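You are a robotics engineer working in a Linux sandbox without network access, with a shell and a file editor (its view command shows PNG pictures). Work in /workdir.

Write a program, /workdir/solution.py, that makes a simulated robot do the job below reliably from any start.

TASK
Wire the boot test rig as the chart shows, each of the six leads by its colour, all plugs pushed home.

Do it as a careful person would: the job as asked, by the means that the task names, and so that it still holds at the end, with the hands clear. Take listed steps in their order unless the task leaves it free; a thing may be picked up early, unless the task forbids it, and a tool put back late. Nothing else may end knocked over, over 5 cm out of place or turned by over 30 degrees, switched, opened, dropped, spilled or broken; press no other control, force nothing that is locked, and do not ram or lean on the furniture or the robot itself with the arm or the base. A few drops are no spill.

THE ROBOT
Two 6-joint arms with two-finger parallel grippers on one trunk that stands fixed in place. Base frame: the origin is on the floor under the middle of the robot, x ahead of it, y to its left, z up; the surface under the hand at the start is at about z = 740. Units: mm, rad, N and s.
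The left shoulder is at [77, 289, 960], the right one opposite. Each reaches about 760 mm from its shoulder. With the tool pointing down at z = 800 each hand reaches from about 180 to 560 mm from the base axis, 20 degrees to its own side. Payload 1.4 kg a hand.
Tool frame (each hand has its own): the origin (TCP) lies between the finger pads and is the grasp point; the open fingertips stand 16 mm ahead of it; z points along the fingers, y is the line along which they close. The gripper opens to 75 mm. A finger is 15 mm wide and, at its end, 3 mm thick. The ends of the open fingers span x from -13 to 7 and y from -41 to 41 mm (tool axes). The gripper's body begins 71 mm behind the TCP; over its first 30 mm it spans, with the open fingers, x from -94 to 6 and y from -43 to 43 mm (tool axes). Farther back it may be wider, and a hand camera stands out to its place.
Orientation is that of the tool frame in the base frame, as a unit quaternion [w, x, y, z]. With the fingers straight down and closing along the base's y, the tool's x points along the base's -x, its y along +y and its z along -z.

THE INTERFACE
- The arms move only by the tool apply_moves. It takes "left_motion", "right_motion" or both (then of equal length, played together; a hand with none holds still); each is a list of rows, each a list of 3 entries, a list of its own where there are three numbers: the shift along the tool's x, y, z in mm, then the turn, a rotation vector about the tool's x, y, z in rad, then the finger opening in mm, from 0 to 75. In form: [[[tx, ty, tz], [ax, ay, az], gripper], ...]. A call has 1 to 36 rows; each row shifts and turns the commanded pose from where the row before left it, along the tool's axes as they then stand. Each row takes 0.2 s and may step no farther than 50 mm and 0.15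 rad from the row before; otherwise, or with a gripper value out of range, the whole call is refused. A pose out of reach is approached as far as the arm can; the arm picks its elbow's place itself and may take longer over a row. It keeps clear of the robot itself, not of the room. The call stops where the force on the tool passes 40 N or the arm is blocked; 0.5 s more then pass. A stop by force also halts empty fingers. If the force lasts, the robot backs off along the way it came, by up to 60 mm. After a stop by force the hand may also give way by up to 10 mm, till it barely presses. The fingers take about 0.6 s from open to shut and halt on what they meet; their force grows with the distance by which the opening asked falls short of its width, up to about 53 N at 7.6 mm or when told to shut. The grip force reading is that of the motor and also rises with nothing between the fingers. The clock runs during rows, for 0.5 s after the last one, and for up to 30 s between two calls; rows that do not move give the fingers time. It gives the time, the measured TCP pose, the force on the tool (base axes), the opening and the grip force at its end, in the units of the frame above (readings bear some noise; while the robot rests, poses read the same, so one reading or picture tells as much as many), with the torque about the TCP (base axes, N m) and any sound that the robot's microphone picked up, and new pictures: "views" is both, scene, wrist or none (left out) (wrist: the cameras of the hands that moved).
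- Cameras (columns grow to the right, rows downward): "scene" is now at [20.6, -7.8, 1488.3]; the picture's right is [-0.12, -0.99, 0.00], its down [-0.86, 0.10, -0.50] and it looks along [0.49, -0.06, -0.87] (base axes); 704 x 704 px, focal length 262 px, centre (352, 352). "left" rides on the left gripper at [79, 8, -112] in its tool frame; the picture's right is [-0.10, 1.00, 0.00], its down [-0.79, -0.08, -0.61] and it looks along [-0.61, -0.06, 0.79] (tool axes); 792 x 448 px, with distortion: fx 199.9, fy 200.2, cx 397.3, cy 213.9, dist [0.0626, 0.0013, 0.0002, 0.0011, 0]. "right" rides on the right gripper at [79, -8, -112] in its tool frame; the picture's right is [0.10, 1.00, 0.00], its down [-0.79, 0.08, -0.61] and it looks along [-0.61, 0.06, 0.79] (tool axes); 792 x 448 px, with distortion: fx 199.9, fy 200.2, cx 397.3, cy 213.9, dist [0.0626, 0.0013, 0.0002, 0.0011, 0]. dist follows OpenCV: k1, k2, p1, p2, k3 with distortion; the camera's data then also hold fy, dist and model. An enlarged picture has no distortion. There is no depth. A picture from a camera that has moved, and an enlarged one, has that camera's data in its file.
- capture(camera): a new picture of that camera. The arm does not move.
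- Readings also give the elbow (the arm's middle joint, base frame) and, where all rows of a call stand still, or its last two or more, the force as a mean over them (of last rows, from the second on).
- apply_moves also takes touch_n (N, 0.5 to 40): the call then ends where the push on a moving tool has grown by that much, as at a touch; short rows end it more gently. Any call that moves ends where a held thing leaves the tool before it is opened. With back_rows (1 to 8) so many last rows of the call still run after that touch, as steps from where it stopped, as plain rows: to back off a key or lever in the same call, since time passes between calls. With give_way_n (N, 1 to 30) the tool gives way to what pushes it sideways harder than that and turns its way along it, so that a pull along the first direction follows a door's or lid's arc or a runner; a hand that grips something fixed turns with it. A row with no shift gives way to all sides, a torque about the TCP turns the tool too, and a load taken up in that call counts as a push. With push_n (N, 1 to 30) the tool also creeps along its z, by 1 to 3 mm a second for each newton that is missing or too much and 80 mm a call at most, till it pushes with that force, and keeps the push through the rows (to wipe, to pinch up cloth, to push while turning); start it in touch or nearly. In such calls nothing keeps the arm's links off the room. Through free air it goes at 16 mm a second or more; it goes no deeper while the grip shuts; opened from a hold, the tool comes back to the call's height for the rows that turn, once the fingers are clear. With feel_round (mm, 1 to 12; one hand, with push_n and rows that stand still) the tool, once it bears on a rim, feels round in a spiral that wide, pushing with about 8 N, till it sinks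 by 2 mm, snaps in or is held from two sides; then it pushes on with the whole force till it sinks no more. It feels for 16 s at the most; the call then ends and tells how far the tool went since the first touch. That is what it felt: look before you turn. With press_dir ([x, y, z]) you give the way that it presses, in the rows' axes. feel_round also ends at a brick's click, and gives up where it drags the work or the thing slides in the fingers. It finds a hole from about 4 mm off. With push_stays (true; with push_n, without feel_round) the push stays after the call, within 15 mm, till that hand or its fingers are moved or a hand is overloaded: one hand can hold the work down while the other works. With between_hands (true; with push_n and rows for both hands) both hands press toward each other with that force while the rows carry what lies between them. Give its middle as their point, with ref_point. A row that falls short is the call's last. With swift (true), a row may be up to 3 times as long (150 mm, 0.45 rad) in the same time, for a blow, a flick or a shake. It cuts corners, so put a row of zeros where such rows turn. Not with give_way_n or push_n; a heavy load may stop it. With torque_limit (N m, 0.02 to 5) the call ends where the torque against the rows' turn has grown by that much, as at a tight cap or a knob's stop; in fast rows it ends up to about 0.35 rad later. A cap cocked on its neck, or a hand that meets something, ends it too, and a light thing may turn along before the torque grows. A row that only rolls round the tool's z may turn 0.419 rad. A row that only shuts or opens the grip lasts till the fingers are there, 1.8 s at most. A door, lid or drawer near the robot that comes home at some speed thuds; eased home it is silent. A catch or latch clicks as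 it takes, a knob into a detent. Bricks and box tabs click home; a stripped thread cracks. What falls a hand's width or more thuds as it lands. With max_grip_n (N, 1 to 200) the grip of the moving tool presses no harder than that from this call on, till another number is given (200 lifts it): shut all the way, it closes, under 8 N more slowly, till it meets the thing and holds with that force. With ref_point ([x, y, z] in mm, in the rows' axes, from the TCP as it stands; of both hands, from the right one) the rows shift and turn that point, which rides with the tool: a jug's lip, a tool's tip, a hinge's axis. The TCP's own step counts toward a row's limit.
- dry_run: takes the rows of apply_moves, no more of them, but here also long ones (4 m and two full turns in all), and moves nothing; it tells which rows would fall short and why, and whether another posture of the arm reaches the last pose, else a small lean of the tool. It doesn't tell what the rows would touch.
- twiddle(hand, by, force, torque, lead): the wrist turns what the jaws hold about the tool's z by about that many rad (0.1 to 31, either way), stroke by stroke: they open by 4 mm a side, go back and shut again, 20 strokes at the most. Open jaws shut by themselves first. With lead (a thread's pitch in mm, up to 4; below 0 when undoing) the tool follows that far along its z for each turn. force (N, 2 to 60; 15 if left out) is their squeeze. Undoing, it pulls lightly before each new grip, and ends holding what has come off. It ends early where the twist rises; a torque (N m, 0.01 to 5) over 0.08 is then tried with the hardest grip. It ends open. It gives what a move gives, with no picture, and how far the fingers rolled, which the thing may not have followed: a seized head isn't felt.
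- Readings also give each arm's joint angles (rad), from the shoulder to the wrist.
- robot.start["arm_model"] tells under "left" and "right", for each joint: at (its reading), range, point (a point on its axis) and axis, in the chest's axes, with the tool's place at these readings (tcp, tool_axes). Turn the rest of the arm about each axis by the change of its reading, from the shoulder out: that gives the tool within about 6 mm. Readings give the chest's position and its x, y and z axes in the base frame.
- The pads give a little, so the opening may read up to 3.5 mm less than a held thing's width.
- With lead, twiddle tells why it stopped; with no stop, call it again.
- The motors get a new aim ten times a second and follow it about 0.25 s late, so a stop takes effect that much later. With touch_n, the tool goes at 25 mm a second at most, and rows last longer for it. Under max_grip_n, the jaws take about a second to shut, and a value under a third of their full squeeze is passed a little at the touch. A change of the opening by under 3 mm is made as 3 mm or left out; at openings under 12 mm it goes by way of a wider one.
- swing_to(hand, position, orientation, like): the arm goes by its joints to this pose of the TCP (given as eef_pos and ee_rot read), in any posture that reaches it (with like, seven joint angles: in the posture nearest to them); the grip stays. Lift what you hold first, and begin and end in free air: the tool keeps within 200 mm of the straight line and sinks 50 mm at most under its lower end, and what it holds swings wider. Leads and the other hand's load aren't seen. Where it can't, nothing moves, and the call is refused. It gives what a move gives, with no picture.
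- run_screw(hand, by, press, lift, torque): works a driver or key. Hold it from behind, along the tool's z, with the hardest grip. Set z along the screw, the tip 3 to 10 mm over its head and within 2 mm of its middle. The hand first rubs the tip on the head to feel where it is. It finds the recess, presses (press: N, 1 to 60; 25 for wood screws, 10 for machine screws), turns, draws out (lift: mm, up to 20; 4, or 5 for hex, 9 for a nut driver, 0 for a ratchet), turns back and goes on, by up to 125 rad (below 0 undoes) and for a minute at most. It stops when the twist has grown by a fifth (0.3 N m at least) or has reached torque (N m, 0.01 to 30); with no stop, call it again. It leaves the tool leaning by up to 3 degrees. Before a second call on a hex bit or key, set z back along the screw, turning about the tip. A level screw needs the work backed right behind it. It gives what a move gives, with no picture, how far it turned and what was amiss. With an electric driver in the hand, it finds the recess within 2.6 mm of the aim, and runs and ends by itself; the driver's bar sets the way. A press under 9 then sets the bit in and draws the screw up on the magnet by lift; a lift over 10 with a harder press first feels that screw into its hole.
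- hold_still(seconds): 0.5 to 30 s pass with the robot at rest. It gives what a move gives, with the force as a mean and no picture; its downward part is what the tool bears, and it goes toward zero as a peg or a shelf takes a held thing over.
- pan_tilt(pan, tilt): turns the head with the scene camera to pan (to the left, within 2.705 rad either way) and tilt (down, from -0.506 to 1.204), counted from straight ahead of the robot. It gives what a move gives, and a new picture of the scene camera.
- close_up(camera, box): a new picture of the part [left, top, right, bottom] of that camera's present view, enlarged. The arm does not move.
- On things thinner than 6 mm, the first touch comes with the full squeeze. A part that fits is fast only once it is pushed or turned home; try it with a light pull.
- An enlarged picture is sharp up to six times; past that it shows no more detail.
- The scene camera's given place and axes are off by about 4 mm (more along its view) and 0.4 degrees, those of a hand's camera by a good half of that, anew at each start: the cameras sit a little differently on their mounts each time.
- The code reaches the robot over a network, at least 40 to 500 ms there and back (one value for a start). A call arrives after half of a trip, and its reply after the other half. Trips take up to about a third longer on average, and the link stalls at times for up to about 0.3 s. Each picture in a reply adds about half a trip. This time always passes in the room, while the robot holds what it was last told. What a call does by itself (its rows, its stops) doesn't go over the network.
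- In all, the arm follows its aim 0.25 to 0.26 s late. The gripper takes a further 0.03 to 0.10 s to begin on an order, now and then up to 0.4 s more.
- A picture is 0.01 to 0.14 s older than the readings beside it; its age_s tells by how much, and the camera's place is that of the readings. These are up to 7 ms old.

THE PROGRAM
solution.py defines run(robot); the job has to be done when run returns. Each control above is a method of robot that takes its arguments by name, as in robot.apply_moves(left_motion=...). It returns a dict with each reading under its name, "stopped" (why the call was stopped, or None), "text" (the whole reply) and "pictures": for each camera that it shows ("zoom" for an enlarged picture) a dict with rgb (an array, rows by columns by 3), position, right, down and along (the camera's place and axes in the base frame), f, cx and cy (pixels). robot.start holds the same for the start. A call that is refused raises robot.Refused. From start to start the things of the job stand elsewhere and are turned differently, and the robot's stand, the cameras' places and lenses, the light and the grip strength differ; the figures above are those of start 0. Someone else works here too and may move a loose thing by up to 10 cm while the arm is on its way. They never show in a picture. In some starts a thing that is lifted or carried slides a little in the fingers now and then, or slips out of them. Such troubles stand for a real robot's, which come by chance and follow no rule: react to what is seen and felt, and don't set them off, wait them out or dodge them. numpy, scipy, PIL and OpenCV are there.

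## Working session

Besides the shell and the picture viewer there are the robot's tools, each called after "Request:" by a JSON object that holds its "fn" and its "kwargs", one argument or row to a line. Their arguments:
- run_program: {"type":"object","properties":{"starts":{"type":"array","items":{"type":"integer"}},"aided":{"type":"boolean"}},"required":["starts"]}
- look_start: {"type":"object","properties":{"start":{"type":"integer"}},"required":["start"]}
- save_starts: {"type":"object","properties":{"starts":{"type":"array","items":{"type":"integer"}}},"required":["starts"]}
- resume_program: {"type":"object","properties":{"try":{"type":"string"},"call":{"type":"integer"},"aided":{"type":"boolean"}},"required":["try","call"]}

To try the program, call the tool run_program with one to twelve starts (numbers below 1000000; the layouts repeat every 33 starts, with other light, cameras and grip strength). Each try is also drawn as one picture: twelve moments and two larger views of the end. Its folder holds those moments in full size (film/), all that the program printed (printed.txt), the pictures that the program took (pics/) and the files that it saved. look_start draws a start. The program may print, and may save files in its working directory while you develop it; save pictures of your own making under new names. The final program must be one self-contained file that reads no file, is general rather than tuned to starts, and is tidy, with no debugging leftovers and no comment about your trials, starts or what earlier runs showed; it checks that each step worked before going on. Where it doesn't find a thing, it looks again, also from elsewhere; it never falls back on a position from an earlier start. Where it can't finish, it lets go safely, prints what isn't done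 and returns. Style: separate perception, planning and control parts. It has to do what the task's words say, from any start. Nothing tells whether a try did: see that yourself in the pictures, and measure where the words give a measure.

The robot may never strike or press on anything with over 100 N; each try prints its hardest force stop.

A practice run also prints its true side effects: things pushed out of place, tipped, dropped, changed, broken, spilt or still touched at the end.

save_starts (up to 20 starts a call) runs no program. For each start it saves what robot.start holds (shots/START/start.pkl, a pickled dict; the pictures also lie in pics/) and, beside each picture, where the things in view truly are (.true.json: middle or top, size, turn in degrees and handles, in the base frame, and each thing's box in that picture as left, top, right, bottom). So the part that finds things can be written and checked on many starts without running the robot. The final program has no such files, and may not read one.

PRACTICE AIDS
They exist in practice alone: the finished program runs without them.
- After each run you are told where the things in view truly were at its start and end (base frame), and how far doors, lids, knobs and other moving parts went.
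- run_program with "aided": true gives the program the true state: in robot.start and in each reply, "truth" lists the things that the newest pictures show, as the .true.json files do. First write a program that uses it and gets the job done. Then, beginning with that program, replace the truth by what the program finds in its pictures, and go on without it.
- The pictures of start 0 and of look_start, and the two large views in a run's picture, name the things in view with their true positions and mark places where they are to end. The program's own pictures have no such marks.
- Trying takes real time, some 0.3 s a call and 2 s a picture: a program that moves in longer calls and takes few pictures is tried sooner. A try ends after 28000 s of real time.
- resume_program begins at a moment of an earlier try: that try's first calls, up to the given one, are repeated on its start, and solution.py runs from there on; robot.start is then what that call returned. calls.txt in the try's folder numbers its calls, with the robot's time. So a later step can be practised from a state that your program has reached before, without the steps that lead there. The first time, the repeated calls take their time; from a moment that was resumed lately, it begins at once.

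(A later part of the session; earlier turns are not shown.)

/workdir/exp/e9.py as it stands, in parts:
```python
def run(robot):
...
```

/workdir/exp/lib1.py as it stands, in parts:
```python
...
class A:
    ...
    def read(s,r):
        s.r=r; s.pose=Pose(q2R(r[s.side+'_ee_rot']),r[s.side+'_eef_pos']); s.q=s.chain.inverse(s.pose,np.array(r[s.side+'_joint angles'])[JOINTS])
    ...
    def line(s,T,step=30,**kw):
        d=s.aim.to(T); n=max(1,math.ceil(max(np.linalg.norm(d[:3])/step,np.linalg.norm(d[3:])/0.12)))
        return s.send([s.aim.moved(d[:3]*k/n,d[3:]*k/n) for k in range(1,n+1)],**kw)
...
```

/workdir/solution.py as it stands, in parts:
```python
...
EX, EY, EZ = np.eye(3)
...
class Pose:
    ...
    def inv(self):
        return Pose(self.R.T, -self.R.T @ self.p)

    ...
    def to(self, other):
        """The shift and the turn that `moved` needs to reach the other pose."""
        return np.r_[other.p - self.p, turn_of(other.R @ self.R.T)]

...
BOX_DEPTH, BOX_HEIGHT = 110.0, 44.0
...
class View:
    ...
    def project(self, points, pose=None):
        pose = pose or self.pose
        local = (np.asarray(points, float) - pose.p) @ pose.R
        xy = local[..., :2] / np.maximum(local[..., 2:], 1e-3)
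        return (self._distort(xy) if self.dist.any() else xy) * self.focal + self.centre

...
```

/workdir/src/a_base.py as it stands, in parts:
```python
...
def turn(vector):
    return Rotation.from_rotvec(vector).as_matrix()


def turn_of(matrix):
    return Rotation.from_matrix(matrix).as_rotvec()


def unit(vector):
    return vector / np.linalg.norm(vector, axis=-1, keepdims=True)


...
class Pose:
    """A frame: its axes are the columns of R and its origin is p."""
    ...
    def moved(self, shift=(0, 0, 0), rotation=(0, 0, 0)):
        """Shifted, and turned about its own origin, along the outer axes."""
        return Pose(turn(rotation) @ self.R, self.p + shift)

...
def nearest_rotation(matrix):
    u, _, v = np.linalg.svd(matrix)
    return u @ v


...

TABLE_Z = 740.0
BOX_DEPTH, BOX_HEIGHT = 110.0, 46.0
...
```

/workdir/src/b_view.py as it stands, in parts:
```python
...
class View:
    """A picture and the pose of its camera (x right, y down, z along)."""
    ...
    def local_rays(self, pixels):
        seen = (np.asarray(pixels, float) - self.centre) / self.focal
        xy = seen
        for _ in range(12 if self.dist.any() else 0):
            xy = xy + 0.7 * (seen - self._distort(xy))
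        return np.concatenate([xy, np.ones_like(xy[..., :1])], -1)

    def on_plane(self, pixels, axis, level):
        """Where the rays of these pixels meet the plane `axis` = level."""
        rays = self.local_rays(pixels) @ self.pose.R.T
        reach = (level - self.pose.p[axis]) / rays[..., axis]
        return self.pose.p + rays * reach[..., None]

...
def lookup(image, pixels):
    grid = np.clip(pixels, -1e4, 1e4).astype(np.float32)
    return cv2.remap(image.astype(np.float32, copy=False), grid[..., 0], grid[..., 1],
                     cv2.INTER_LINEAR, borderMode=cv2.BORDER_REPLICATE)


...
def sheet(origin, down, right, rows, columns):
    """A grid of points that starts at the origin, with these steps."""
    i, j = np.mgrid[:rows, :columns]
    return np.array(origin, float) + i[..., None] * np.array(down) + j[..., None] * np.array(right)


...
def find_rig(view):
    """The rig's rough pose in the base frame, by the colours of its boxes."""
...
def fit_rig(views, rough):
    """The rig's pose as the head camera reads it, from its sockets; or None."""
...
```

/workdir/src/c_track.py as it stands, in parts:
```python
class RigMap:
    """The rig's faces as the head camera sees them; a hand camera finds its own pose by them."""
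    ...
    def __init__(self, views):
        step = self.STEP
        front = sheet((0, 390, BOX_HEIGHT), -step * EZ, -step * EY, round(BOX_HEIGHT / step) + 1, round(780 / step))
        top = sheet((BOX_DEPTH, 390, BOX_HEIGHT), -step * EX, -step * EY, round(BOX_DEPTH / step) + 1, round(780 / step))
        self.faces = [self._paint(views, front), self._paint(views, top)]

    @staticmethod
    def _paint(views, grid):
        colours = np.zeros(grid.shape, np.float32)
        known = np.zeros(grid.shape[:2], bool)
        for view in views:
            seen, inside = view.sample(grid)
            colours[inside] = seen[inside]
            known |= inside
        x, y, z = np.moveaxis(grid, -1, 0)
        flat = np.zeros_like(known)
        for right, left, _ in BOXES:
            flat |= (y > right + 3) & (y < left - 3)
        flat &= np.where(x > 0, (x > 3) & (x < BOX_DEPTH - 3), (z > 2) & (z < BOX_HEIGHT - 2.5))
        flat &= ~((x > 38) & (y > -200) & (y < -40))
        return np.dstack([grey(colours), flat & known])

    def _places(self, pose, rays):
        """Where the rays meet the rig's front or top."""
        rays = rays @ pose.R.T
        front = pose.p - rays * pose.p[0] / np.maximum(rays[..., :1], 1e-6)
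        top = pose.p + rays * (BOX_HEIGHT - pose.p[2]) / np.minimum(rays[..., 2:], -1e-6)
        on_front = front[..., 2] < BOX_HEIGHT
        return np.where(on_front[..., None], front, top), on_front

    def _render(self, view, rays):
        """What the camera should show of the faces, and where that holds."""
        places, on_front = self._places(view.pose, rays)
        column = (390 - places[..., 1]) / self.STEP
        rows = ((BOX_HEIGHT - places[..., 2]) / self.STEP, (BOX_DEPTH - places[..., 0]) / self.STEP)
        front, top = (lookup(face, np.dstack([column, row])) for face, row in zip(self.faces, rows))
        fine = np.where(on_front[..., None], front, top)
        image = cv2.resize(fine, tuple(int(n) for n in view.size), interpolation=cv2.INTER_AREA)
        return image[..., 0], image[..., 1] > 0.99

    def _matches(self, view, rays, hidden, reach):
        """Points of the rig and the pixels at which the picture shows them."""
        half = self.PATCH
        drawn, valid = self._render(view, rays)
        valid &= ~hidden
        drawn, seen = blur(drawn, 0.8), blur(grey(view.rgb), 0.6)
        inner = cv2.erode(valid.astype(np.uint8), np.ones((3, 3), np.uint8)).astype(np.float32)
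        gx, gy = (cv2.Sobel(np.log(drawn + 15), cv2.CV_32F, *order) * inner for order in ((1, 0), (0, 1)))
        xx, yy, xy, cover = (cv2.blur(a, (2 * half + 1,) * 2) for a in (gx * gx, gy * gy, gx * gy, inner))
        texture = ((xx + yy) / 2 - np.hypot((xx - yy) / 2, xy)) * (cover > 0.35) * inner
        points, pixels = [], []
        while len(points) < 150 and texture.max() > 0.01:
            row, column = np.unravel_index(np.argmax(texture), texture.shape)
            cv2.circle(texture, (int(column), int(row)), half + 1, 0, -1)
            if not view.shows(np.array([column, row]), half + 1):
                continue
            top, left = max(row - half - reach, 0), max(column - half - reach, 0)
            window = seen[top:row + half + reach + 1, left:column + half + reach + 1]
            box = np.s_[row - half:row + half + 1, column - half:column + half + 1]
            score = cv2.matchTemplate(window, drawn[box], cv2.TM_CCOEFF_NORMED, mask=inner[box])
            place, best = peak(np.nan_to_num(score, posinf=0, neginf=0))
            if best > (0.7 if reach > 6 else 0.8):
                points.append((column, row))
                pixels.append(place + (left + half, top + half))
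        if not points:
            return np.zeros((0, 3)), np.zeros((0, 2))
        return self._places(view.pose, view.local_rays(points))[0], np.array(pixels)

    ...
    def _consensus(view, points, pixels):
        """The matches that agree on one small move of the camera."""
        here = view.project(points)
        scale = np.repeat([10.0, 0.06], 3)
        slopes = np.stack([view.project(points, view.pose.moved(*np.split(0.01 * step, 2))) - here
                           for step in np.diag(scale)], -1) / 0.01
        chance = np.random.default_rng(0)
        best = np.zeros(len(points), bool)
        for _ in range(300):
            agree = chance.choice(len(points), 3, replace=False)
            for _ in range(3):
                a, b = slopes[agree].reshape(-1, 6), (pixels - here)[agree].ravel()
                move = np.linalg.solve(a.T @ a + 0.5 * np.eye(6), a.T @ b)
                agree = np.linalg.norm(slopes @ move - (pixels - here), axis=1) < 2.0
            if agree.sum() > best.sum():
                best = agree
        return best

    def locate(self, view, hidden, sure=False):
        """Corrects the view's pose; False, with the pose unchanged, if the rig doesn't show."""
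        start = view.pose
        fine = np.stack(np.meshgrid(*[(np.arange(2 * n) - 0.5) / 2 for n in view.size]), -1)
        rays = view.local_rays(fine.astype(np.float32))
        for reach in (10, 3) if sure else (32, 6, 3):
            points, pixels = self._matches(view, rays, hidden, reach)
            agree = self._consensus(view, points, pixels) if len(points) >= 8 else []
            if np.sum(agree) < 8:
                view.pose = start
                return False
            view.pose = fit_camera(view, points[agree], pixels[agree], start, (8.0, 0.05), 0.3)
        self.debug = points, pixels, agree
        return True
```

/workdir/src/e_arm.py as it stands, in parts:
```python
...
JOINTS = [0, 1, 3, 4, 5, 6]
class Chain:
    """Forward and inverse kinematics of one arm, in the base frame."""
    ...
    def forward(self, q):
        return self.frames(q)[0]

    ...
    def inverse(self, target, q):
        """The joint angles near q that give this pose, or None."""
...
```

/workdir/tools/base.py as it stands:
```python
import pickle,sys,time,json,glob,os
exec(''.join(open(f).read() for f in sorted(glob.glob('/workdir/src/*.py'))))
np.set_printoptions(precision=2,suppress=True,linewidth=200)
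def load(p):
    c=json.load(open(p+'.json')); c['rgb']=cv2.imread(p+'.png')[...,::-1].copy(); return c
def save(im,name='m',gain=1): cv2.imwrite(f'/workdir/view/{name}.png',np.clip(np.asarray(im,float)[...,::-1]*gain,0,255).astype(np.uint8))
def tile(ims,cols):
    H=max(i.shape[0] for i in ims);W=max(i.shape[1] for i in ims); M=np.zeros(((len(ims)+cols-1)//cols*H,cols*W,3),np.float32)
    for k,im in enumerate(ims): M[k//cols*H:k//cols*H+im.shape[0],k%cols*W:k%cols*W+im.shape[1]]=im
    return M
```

View /workdir/view/m.png

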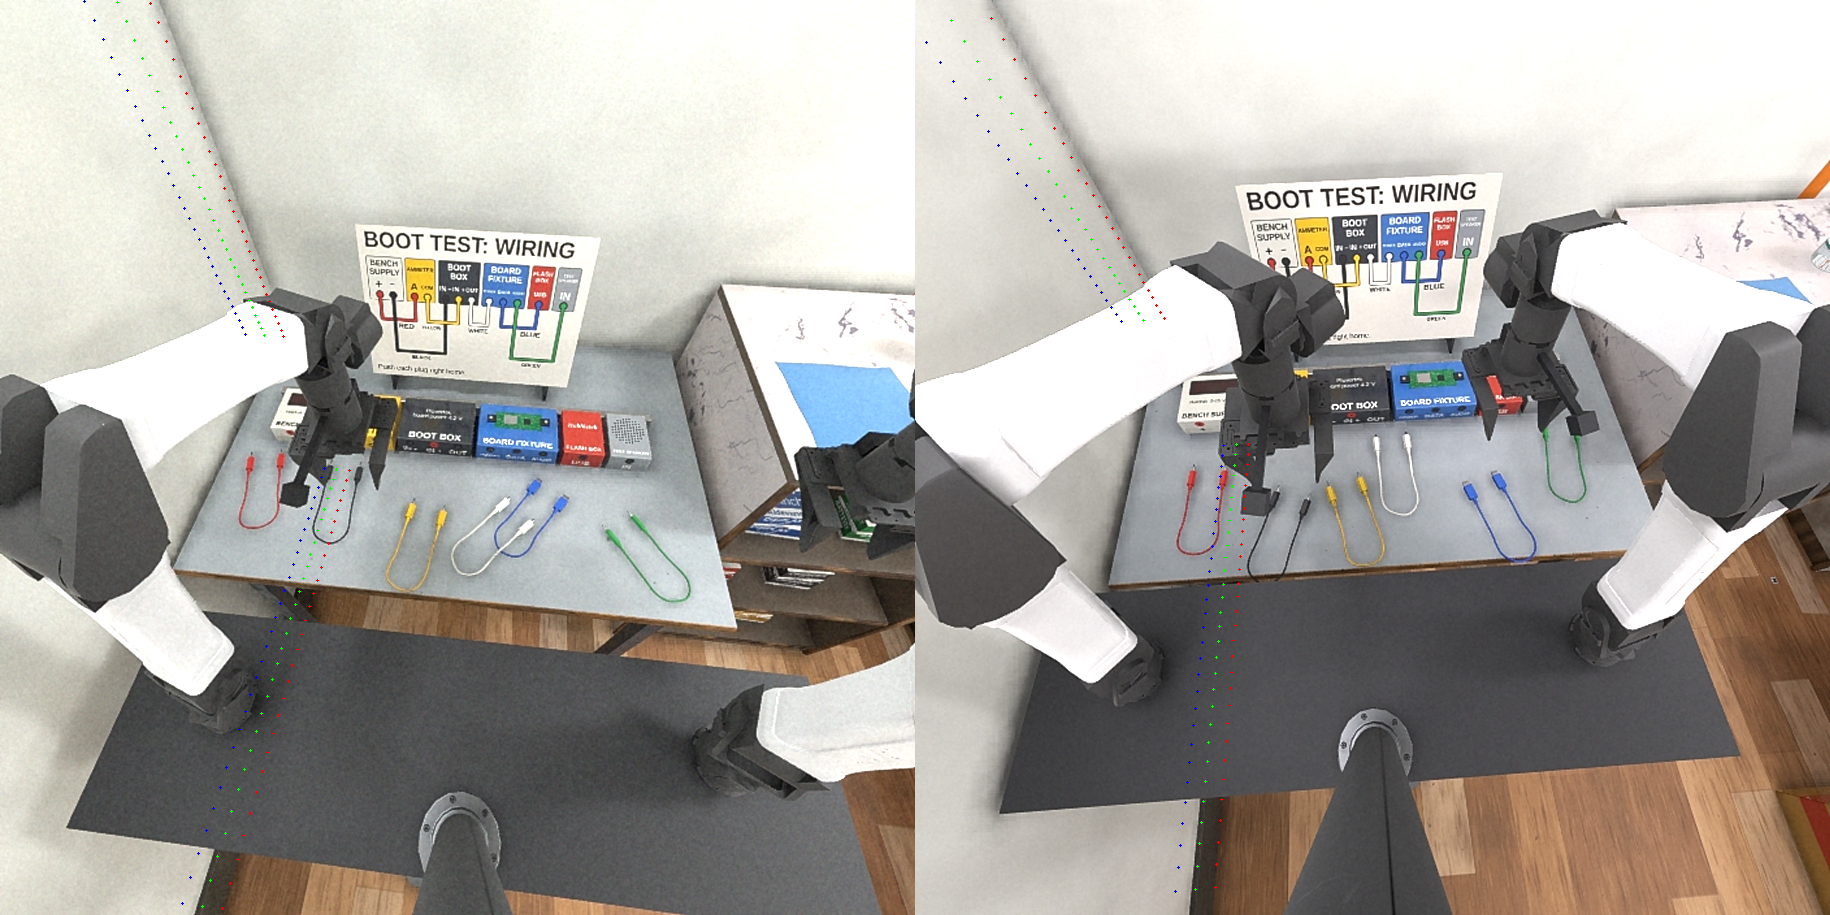

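```bash
cd /workdir; cat > tools/t13.py <<'E'
exec(open('tools/base.py').read())
L=pickle.load(open(f'runs/006_start13/log.pkl','rb'))
v=View(L[2]['pictures']['scene']); r=find_rig(v); vs=[View(d['pictures']['zoom']) for d in L if d['tag']=='rig']; F=fit_rig(vs,r)
a=View(L[0]['pictures']['scene'],F.inv())
for u in ((795,490),(722,286),(715,548)): print(a.on_plane(np.array(u)/1.3,1,-510))
np.set_printoptions(precision=2)
for s in range(33):
    st=pickle.load(open(f'shots/{s}/start.pkl','rb'))
    print(s,*[(np.round(st[h+'_eef_pos']).astype(int).tolist(),np.round(st[h+'_joint angles'],1).tolist()) for h in('left','right')],st['head pan, tilt'],np.round(st['pictures']['scene']['position']))
print(st.keys())
E
python tools/t13.py | cut -c1-230
```

```text
[-145.01 -510.    194.49]
[ 331.46 -510.    206.96]
[-131.78 -510.    -43.57]
0 ([312, 111, 964], [0.6, 0.3, 0.0, 1.5, 1.3, 1.6, 0.6]) ([299, -147, 963], [0.5, 0.2, 0.0, 1.7, 1.3, 1.6, 0.5]) [-0.117, 1.051] [  21.   -8. 1488.]
1 ([250, 111, 1020], [0.7, 0.1, 0.0, 1.5, 1.5, 1.6, 0.7]) ([320, -82, 964], [0.6, 0.4, 0.0, 1.4, 1.3, 1.6, 0.6]) [0.087, 1.061] [  20.    6. 1488.]
2 ([303, 141, 991], [0.5, 0.2, 0.0, 1.5, 1.4, 1.6, 0.5]) ([271, -447, 998], [-0.5, 0.1, 0.0, 1.7, 1.4, 1.6, -0.5]) [-0.086, 0.948] [  27.   -6. 1496.]
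3 ([324, 227, 963], [0.2, 0.2, 0.0, 1.7, 1.3, 1.6, 0.2]) ([267, -48, 963], [0.8, 0.3, 0.0, 1.5, 1.3, 1.6, 0.8]) [0.068, 1.091] [  18.    4. 1486.]
4 ([317, 238, 963], [0.2, 0.1, 0.0, 1.7, 1.3, 1.6, 0.2]) ([266, -51, 963], [0.8, 0.3, 0.0, 1.5, 1.3, 1.6, 0.8]) [0.239, 1.028] [  20.   16. 1490.]
5 ([295, 157, 1004], [0.5, 0.2, 0.0, 1.6, 1.4, 1.6, 0.5]) ([302, -136, 1002], [0.5, 0.2, 0.0, 1.5, 1.4, 1.6, 0.5]) [0.007, 1.026] [  23.    0. 1490.]
6 ([301, 145, 962], [0.5, 0.2, 0.0, 1.7, 1.3, 1.6, 0.5]) ([249, -106, 1023], [0.7, 0.1, 0.0, 1.5, 1.5, 1.6, 0.7]) [-0.094, 1.052] [  21.   -6. 1488.]
7 ([331, 213, 963], [0.3, 0.2, 0.0, 1.7, 1.3, 1.6, 0.3]) ([316, -102, 963], [0.6, 0.3, 0.0, 1.5, 1.3, 1.6, 0.6]) [-0.087, 1.07] [  20.   -6. 1487.]
8 ([245, 117, 1026], [0.7, 0.1, 0.0, 1.6, 1.5, 1.6, 0.7]) ([259, -75, 1018], [0.7, 0.2, 0.0, 1.4, 1.5, 1.6, 0.7]) [0.086, 1.073] [  19.    6. 1487.]
9 ([251, 104, 1011], [0.7, 0.1, 0.0, 1.6, 1.4, 1.6, 0.7]) ([296, -152, 1007], [0.5, 0.2, 0.0, 1.5, 1.4, 1.6, 0.5]) [-0.143, 1.052] [  20.  -10. 1488.]
10 ([352, 182, 964], [0.3, 0.3, 0.0, 1.5, 1.3, 1.6, 0.3]) ([271, -452, 1004], [-0.5, 0.1, 0.0, 1.6, 1.4, 1.6, -0.5]) [-0.068, 1.11] [  17.   -4. 1484.]
11 ([302, 138, 964], [0.5, 0.2, 0.0, 1.6, 1.3, 1.6, 0.5]) ([246, -113, 1020], [0.7, 0.1, 0.0, 1.6, 1.5, 1.6, 0.7]) [-0.082, 1.037] [  22.   -6. 1489.]
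12 ([318, 104, 965], [0.6, 0.3, 0.0, 1.5, 1.3, 1.6, 0.6]) ([296, -152, 962], [0.5, 0.2, 0.0, 1.7, 1.3, 1.6, 0.5]) [-0.061, 1.028] [  22.   -4. 1490.]
13 ([337, 201, 963], [0.3, 0.3, 0.0, 1.6, 1.3, 1.6, 0.3]) ([286, -425, 993], [-0.4, 0.1, 0.0, 1.7, 1.4, 1.6, -0.4]) [0.098, 0.962] [  26.    7. 1494.]
14 ([344, 192, 963], [0.3, 0.3, 0.0, 1.6, 1.3, 1.6, 0.3]) ([280, -431, 959], [-0.5, 0.1, 0.0, 1.8, 1.3, 1.6, -0.4]) [0.019, 0.972] [  26.    1. 1494.]
15 ([310, 117, 964], [0.6, 0.3, 0.0, 1.6, 1.3, 1.6, 0.5]) ([273, -450, 1016], [-0.5, 0.1, 0.0, 1.6, 1.5, 1.6, -0.5]) [-0.005, 1.079] [  19.   -0. 1486.]
16 ([322, 90, 965], [0.6, 0.4, 0.0, 1.4, 1.3, 1.6, 0.6]) ([296, -150, 997], [0.5, 0.2, 0.0, 1.6, 1.4, 1.6, 0.5]) [-0.101, 1.025] [  22.   -7. 1490.]
17 ([308, 122, 964], [0.5, 0.3, 0.0, 1.6, 1.3, 1.6, 0.5]) ([251, -104, 1022], [0.7, 0.1, 0.0, 1.5, 1.5, 1.6, 0.7]) [0.037, 0.983] [  25.    3. 1493.]
18 ([296, 152, 1020], [0.5, 0.2, 0.0, 1.5, 1.5, 1.6, 0.5]) ([318, -95, 963], [0.6, 0.4, 0.0, 1.5, 1.3, 1.6, 0.6]) [0.049, 1.016] [  23.    3. 1491.]
19 ([257, 84, 997], [0.7, 0.2, 0.0, 1.5, 1.4, 1.6, 0.7]) ([328, -219, 963], [0.3, 0.2, 0.0, 1.7, 1.3, 1.6, 0.2]) [-0.063, 1.087] [  18.   -4. 1486.]
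20 ([285, 174, 997], [0.4, 0.1, 0.0, 1.7, 1.4, 1.6, 0.4]) ([308, -127, 963], [0.5, 0.3, 0.0, 1.6, 1.3, 1.6, 0.5]) [0.063, 1.009] [  24.    4. 1491.]
21 ([341, 242, 964], [0.2, 0.2, 0.0, 1.6, 1.3, 1.6, 0.2]) ([267, -57, 996], [0.8, 0.3, 0.0, 1.4, 1.4, 1.6, 0.8]) [0.243, 1.037] [  20.   16. 1489.]
22 ([286, 175, 995], [0.4, 0.1, 0.0, 1.7, 1.4, 1.6, 0.4]) ([280, -432, 959], [-0.5, 0.1, 0.0, 1.8, 1.3, 1.6, -0.4]) [-0.035, 1.08] [  20.   -2. 1485.]
23 ([289, 165, 1029], [0.5, 0.1, 0.0, 1.5, 1.5, 1.6, 0.4]) ([310, -122, 963], [0.6, 0.3, 0.0, 1.6, 1.3, 1.6, 0.5]) [0.091, 1.025] [  22.    6. 1490.]
24 ([299, 146, 962], [0.5, 0.2, 0.0, 1.7, 1.3, 1.6, 0.5]) ([304, -131, 1000], [0.5, 0.2, 0.0, 1.5, 1.4, 1.6, 0.5]) [-0.037, 1.07] [  20.   -2. 1487.]
25 ([292, 265, 1011], [0.1, 0.0, 0.0, 1.7, 1.4, 1.6, 0.1]) ([270, 6, 964], [0.9, 0.5, 0.0, 1.3, 1.4, 1.6, 0.9]) [0.344, 1.114] [  13.   21. 1484.]
26 ([252, 105, 1010], [0.7, 0.1, 0.0, 1.6, 1.4, 1.6, 0.7]) ([306, -126, 963], [0.5, 0.3, 0.0, 1.6, 1.3, 1.6, 0.5]) [-0.009, 1.028] [  22.   -1. 1490.]
27 ([313, 243, 962], [0.2, 0.1, 0.0, 1.8, 1.3, 1.6, 0.2]) ([264, -60, 963], [0.8, 0.3, 0.0, 1.6, 1.3, 1.6, 0.8]) [0.188, 1.042] [  20.   13. 1489.]
28 ([291, 165, 1005], [0.5, 0.1, 0.0, 1.6, 1.4, 1.6, 0.5]) ([283, -430, 960], [-0.4, 0.1, 0.0, 1.8, 1.2, 1.6, -0.4]) [0.038, 1.035] [  22.    3. 1489.]
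29 ([291, 163, 1024], [0.5, 0.1, 0.0, 1.5, 1.5, 1.6, 0.4]) ([316, -102, 963], [0.6, 0.3, 0.0, 1.5, 1.3, 1.6, 0.6]) [-0.003, 1.014] [  23.   -0. 1491.]
30 ([309, 129, 965], [0.5, 0.3, 0.0, 1.6, 1.3, 1.6, 0.5]) ([347, -185, 963], [0.3, 0.3, 0.0, 1.5, 1.3, 1.6, 0.3]) [0.056, 0.92] [  29.    4. 1498.]
31 ([303, 134, 984], [0.5, 0.2, 0.0, 1.6, 1.4, 1.6, 0.5]) ([306, -128, 1006], [0.5, 0.3, 0.0, 1.4, 1.5, 1.6, 0.5]) [0.0, 1.031] [  22.    0. 1490.]
32 ([292, 165, 1007], [0.5, 0.1, 0.0, 1.6, 1.4, 1.6, 0.5]) ([299, -144, 963], [0.5, 0.2, 0.0, 1.7, 1.3, 1.6, 0.5]) [0.045, 1.014] [  23.    3. 1491.]
dict_keys(['stopped', 'text', 'time_s', 'left_eef_pos', 'left_ee_rot', 'left_wrist_force', 'left_torque', 'left_width', 'left_finger_force', 'left_joint angles', 'left_elbow', 'right_eef_pos', 'right_ee_rot', 'right_wrist_force', 
```

```bash
cd /workdir; cat >> src/e_arm.py <<'E'


class Halted(Exception):
    """A move was stopped, or cannot be made."""


def hand_axes(yaw, tilt):
    """Fingers down, leaning forward by `tilt`, the hand facing along `yaw`."""
    return turn(EZ * yaw) @ turn(-EY * tilt) @ np.diag([-1.0, 1.0, -1.0])


class Arm:
    """One arm, steered by its joints.

    The joints are soft and stick, so each aim leads its joint by the slack of
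    the way it goes. Poses are true ones, in the rig frame: the error of the
    readings comes from the hand camera.
    """

    STIFFNESS = np.array([80.0, 80.0, 80.0, 10.0, 10.0, 10.0]) * 1000
    SLACK = np.array([6.0, 23.0, 11.0, 14.0, 11.0, 11.0]) / 1000
    RUN_UP = np.array([14.0, 14.0, 20.0, 24.0, 20.0, 16.0]) / 1000
    PLAY = np.array([2.5, 0.0, 0.0, 0.0, 0.0, 0.0]) / 1000
    FLEX = np.array([0.12, 0.055, 0.02, 0.08, 0.1, 0.1])

    def __init__(self, robot, side):
        start = robot.start
        chest = Pose(nearest_rotation(np.array(start["chest axes"]).T), start["chest position"])
        self.robot, self.side = robot, side
        self.chain = Chain(start["arm_model"][side], chest)
        self.rig = Pose()
        self.error = np.zeros(6)
        self.slack = np.array([-self.SLACK, self.SLACK])
        self._read(start)
        self.aim = self.q
        self.opening = min(self.width, 75.0)

    def _read(self, reply):
        w, x, y, z = reply[self.side + "_ee_rot"]
        self.reading = Pose(Rotation.from_quat([x, y, z, w]).as_matrix(), reply[self.side + "_eef_pos"])
        joints = np.array(reply[self.side + "_joint angles"])[JOINTS]
        exact = self.chain.inverse(self.reading, joints)
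        self.q = joints if exact is None else exact
        self.width = reply[self.side + "_width"]
        self.reply = reply

    def _give(self, lead):
        """How far the links stay behind the motors when the aim leads by this much."""
        return self.PLAY * np.tanh(lead / 0.002) + self.FLEX * lead

    @property
    def joints(self):
        return self.q + self.error - self._give(self.aim - self.q)

    @property
    def pose(self):
        return self.rig.inv() @ self.chain.forward(self.joints)

    def seen_at(self, pose):
        """Takes this as the hand's true pose."""
        joints = self.chain.inverse(self.rig @ pose, self.joints)
        if joints is not None:
            self.error += joints - self.joints

    def solve(self, pose, near=None):
        joints = self.chain.inverse(self.rig @ pose, self.joints if near is None else near)
        if joints is None:
            raise Halted("out of reach")
        return joints

    def _aim_for(self, joints, way, torque=0.0):
        lead = np.where(way > 0, self.slack[1], self.slack[0])
        lead = np.where(way == 0, self.slack.mean(0), lead) + torque / self.STIFFNESS
        return joints - self.error + self._give(lead) + lead

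    def _play(self, aims, rest, picture=False):
        """Runs through these aims, a row each where the step allows, and rests."""
        rows, last, here = [], self.aim, self.chain.forward(self.aim)
        for aim in aims:
            step = here.to(self.chain.forward(aim))
            parts = math.ceil(max(np.linalg.norm(step[:3]) / 44, np.linalg.norm(step[3:]) / 0.13, 1))
            for part in np.linspace(last, aim, parts + 1)[1:]:
                there = self.chain.forward(part)
                step = here.inv() @ there
                rows.append([step.p.tolist(), turn_of(step.R).tolist(), self.opening])
                here = there
            last = aim
        rows += [[[0, 0, 0], [0, 0, 0], self.opening]] * rest
        sounds = ""
        for first in range(0, len(rows), 36):
            views = {"views": "wrist"} if picture and first + 36 >= len(rows) else {}
            self._read(self.robot.apply_moves(**{self.side + "_motion": rows[first:first + 36]}, **views))
            sounds += "".join(line for line in self.reply["text"].splitlines() if line.startswith("heard"))
            if self.reply["stopped"]:
                self.aim = self.q
                raise Halted(self.reply["stopped"])
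        self.aim = last
        return sounds

    def _learn(self, way, rate):
        """Takes the lead that is left over as the slack of the way each joint went."""
        for joint in np.flatnonzero(way):
            slack = self.slack[int(way[joint] > 0)]
            slack[joint] += rate * (self.aim[joint] - self.q[joint] - slack[joint])

    def path(self, poses, step):
        """The joints along straight lines through these poses, `step` mm apart."""
        path, here = [self.joints], self.pose
        for there in poses:
            move = here.to(there)
            count = math.ceil(max(np.linalg.norm(move[:3]) / step, np.linalg.norm(move[3:]) * 330 / step, 1))
            for share in np.linspace(0, 1, count + 1)[1:]:
                path.append(self.solve(here.moved(share * move[:3], share * move[3:]), path[-1]))
            here = there
        return np.array(path)

    def move(self, *poses, step=40.0, rest=3, picture=False):
        """Goes along straight lines through these poses."""
        path = self.path(poses, step)
        way, turned, aims = np.sign(self.aim - self.q - self.slack.mean(0)), path[0].copy(), []
        for before, joints in zip(path, path[1:]):
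            back = (joints - before) * way < -0.0003
            way, turned = np.where(back, -way, way), np.where(back, before, turned)
            aims.append(self._aim_for(joints, way))
        self._play(aims, rest, picture)
        if rest >= 3:
            self._learn(way * (np.abs(path[-1] - turned) > self.RUN_UP), 0.5)

    def _way_along(self, goal, lead_in):
        """The joints at the goal, and how far each travels over the lead-in."""
        end = self.solve(goal)
        travel = end - self.solve(goal.moved(-lead_in), end)
        return end, np.where(travel < -0.002, -1, 1) * np.maximum(np.abs(travel), self.RUN_UP)

    def ease_in(self, goal, lead_in, picture=False, learn=True):
        """Backs off and comes up to the goal with every joint sliding, which repeats to a fraction of a mm."""
        end, travel = self._way_along(goal, lead_in)
        way, start = np.sign(travel), end - travel
        aims = [self._aim_for(start, np.sign(start - self.joints))] * 2
        aims += [self._aim_for(start + share * travel, way) for share in (0.1, 0.4, 0.65, 0.85, 1.0)]
        self._play(aims, 3, picture)
        if learn:
            self._learn(way, 1.0)

    def push(self, goal, lead_in, point, force, rows=3, picture=False):
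        """Holds the hand at the goal, pressing along the lead-in at this point of the tool; gives the sounds."""
        end, travel = self._way_along(goal, lead_in)
        pose, jacobian = self.chain.jacobian(end)
        force = self.rig.R @ unit(lead_in) * force
        torque = jacobian.T @ np.r_[force, np.cross(pose.R @ point, force)]
        aim = self._aim_for(end, np.sign(travel), torque)
        return self._play(np.linspace(self.aim, aim, rows + 1)[1:], 3, picture)

    def relax(self, rows=4):
        """Stays where it is and presses on nothing."""
        aim = self._aim_for(self.joints, np.zeros(6))
        self._play(np.linspace(self.aim, aim, rows + 1)[1:], 1)

    def grip(self, opening, picture=False):
        self.opening = float(opening)
        self._play([], 3, picture)

    def zero_aim(self):
        """Gives the present aim anew as an absolute pose, as rows only tell steps."""
        pose = self.chain.forward(self.aim)
        x, y, z, w = Rotation.from_matrix(pose.R).as_quat()
        like = np.insert(self.aim, 2, 0.0).tolist()
        self._read(self.robot.swing_to(hand=self.side, position=pose.p.tolist(), orientation=[w, x, y, z], like=like))
E
python - <<'E'
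s=open('/workdir/src/c_track.py').read()
old=s[s.index('    def _places'):s.index('    def _matches')]
new='''    def _places(self, pose, rays):
        """Where the rays meet the rig's front or top."""
        rays = rays @ pose.R.T.astype(rays.dtype)
        front = -pose.p[0] / np.maximum(rays[..., 0], 1e-6)
        top = (BOX_HEIGHT - pose.p[2]) / np.minimum(rays[..., 2], -1e-6)
        on_front = pose.p[2] + front * rays[..., 2] < BOX_HEIGHT
        return pose.p + rays * np.where(on_front, front, top)[..., None], on_front

    def _render(self, view):
        """What the camera should show of the faces, and where that holds."""
        key = (*view.focal, *view.centre)
        if key not in self.rays:
            fine = np.stack(np.meshgrid(*[(np.arange(2 * n) - 0.5) / 2 for n in view.size]), -1)
            self.rays[key] = view.local_rays(fine).astype(np.float32)
        places, on_front = self._places(view.pose, self.rays[key])
        rows = np.where(on_front, BOX_DEPTH + BOX_HEIGHT - places[..., 2], BOX_DEPTH - places[..., 0])
        fine = lookup(self.faces, np.dstack([390 - places[..., 1], rows]) / self.STEP)
        image = cv2.resize(fine, tuple(int(n) for n in view.size), interpolation=cv2.INTER_AREA)
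        return image[..., 0], image[..., 1] > 0.99

'''
s=s.replace(old,new)
s=s.replace('''        top = sheet((BOX_DEPTH, 390, BOX_HEIGHT), -step * EX, -step * EY, round(BOX_DEPTH / step) + 1, round(780 / step))
        self.faces = [self._paint(views, front), self._paint(views, top)]
''','''        top = sheet((BOX_DEPTH, 390, BOX_HEIGHT), -step * EX, -step * EY, round(BOX_DEPTH / step), round(780 / step))
        self.faces = self._paint(views, np.vstack([top, front]))
        self.rays = {}
''')
s=s.replace("(z > 2) &","(z > 4) &").replace("_matches(self, view, rays, hidden, reach)","_matches(self, view, hidden, reach)").replace("self._render(view, rays)","self._render(view)").replace("self._matches(view, rays, hidden, reach)","self._matches(view, hidden, reach)")
s=s.replace('''        fine = np.stack(np.meshgrid(*[(np.arange(2 * n) - 0.5) / 2 for n in view.size]), -1)
        rays = view.local_rays(fine.astype(np.float32))
        for reach''','''        for reach''').replace("        self.debug = points, pixels, agree\n","")
s=s.replace("for _ in range(300):","for _ in range(100):")
open('/workdir/src/c_track.py','w').write(s)
E
cat > tools/t14.py <<'E'
exec(open('tools/base.py').read())
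import cProfile
L=pickle.load(open(f'runs/009_start0/log.pkl','rb'))
vs=[View(d['pictures']['zoom']) for d in L if d['tag']=='rig']
r=Pose(np.eye(3),[490,-35,740]); F=fit_rig(vs,r); M=RigMap(vs)
def go():
  for d in L:
    if 'cam' in d:
        v=View(list(d['pictures'].values())[0]); c=Pose(*d['cam']).moved((0,0,2)); v.pose=c.moved((2,-2,1),(0.01,0,0.01)); t=time.time()
        print(M.locate(v,np.zeros(v.rgb.shape[:2],bool),True),c.to(v.pose)*[1,1,1,57,57,57],time.time()-t)
cProfile.run('go()','/tmp/p'); import pstats; pstats.Stats('/tmp/p').sort_stats('tottime').print_stats(10)
E
python tools/t14.py | cut -c1-170
```

```text
True [ 0.03 -0.01  0.05  0.    0.02 -0.  ] 1.5042119026184082
True [ 0.04  0.01  0.11  0.    0.04 -0.  ] 0.7183763980865479
True [-0.07 -0.   -0.19  0.   -0.05  0.  ] 0.5982599258422852
True [-0.05 -0.03 -0.16  0.01 -0.03  0.  ] 0.7485284805297852
True [-0.03 -0.01 -0.08  0.   -0.01  0.  ] 0.7162678241729736
True [ 0.01  0.    0.05  0.    0.02 -0.  ] 0.6871509552001953
Sat Jan  2 14:33:45 2027    /tmp/p

         461976 function calls (461849 primitive calls) in 4.977 seconds

   Ordered by: internal time
   List reduced from 323 to 10 due to restriction <10>

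   ncalls  tottime  percall  cumtime  percall filename:lineno(function)
     2120    1.784    0.001    1.784    0.001 {matchTemplate}
       24    0.770    0.032    0.770    0.032 <string>:342(_places)
      885    0.652    0.001    0.708    0.001 <string>:161(_distort)
       12    0.264    0.022    2.233    0.186 <string>:350(_render)
       12    0.181    0.015    0.181    0.015 {remap}
       13    0.143    0.011    0.828    0.064 <string>:175(local_rays)
       12    0.103    0.009    4.639    0.387 <string>:362(_matches)
    13424    0.103    0.000    0.103    0.000 {method 'reduce' of 'numpy.ufunc' objects}
       12    0.094    0.008    0.204    0.017 <string>:390(_consensus)
```

```bash
cd /workdir; cat > src/f_eyes.py <<'E'


def enlarge(robot, camera, view, points):
    """A new, enlarged picture of the part of this view that holds the points."""
    pixels = view.project(points)
    low, high = pixels.min(0), pixels.max(0)
    size = np.clip(high - low, [view.size[0] / 6, 40], view.size)
    low = np.clip((low + high - size) / 2, 0, view.size - size)
    box = [int(n) for n in (*low, *(low + size))]
    picture = robot.close_up(camera=camera, box=box)["pictures"]["zoom"]
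    return View(picture, view.pose @ view.reading.inv())


def corners(xs, ys, zs):
    return np.array([(x, y, z) for x in xs for y in ys for z in zs], float)


class Head:
    """The head camera, which stays still once it has found the rig."""

    def __init__(self, robot):
        self.robot = robot
        self.view = self.rig = self.rig_map = None

    def find_rig(self):
        """Looks for the rig, from several angles if need be; False if it isn't seen."""
        for pan, tilt in ((0.0, 1.05), (0.3, 0.95), (-0.3, 0.95), (0.0, 0.8)):
            self.robot.pan_tilt(pan=pan, tilt=tilt)
            self.view = View(self.robot.capture(camera="scene")["pictures"]["scene"])
            rough = find_rig(self.view)
            if rough is None:
                continue
            self.view.pose = rough.inv() @ self.view.reading
            views = [self.zoom(corners((-15, BOX_DEPTH), (y - 115, y + 115), (0, BOX_HEIGHT)))
                     for y in (-290, -97, 97, 290)]
            found = fit_rig(views, rough)
            if found is not None:
                self.view.pose = views[0].pose
                self.rig = Pose(turn(EZ * found.yaw), (*found.p[:2], TABLE_Z))
                self.rig_map = RigMap(views)
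                return True
        return False

    def zoom(self, points):
        return enlarge(self.robot, "scene", self.view, points)

    def table_views(self):
        return [self.zoom(corners((TABLE_FRONT - 10, 5), ys, (0, BOX_HEIGHT)))
                for ys in ((TABLE_RIGHT, 15), (-15, TABLE_LEFT))]
E
sed -i 's/^TABLE_Z = 740.0/TABLE_Z = 740.0\nTABLE_FRONT, TABLE_RIGHT, TABLE_LEFT = -290.0, -490.0, 470.0/' src/a_base.py
cat > exp/dev.py <<'E'

import pickle
np.set_printoptions(precision=2,suppress=True,linewidth=200)
LOG=[]
def keep(tag,**kw): LOG.append(dict(kw,tag=tag))
def keepview(tag,v,**kw): keep(tag,view=dict(vars(v),pose=(v.pose.R,v.pose.p),reading=(v.reading.R,v.reading.p)),**kw)
def dump(): pickle.dump(LOG,open('log.pkl','wb'))
def parkpose(a): return a.rig.inv()@Pose(hand_axes(0,0.35),[360,300 if a.side=='left' else -300,1080])
E
cat > exp/e10.py <<'E'
def run(robot):
    arms=[Arm(robot,s) for s in('left','right')]
    for a in arms:
        a.move(parkpose(a)); print(a.pose.p,(a.aim-a.q)*1000,a.slack*1000); a.zero_aim(); print(a.pose.p,(a.aim-a.q)*1000, a.reply['time_s'])
    h=Head(robot); print(h.find_rig(),h.rig.p,h.rig.yaw); keepview('scene',h.view,rig=(h.rig.R,h.rig.p),faces=h.rig_map.faces)
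    for v in h.table_views(): keepview('table',v)
    dump()
E
cat > mk.sh <<'E'
#!/bin/sh
if [ -z "$1" ]; then cat src/*.py > solution.py; else cat src/*.py exp/dev.py exp/$1.py > solution.py; fi
E
./mk.sh e10
```

```text
(no output)
```

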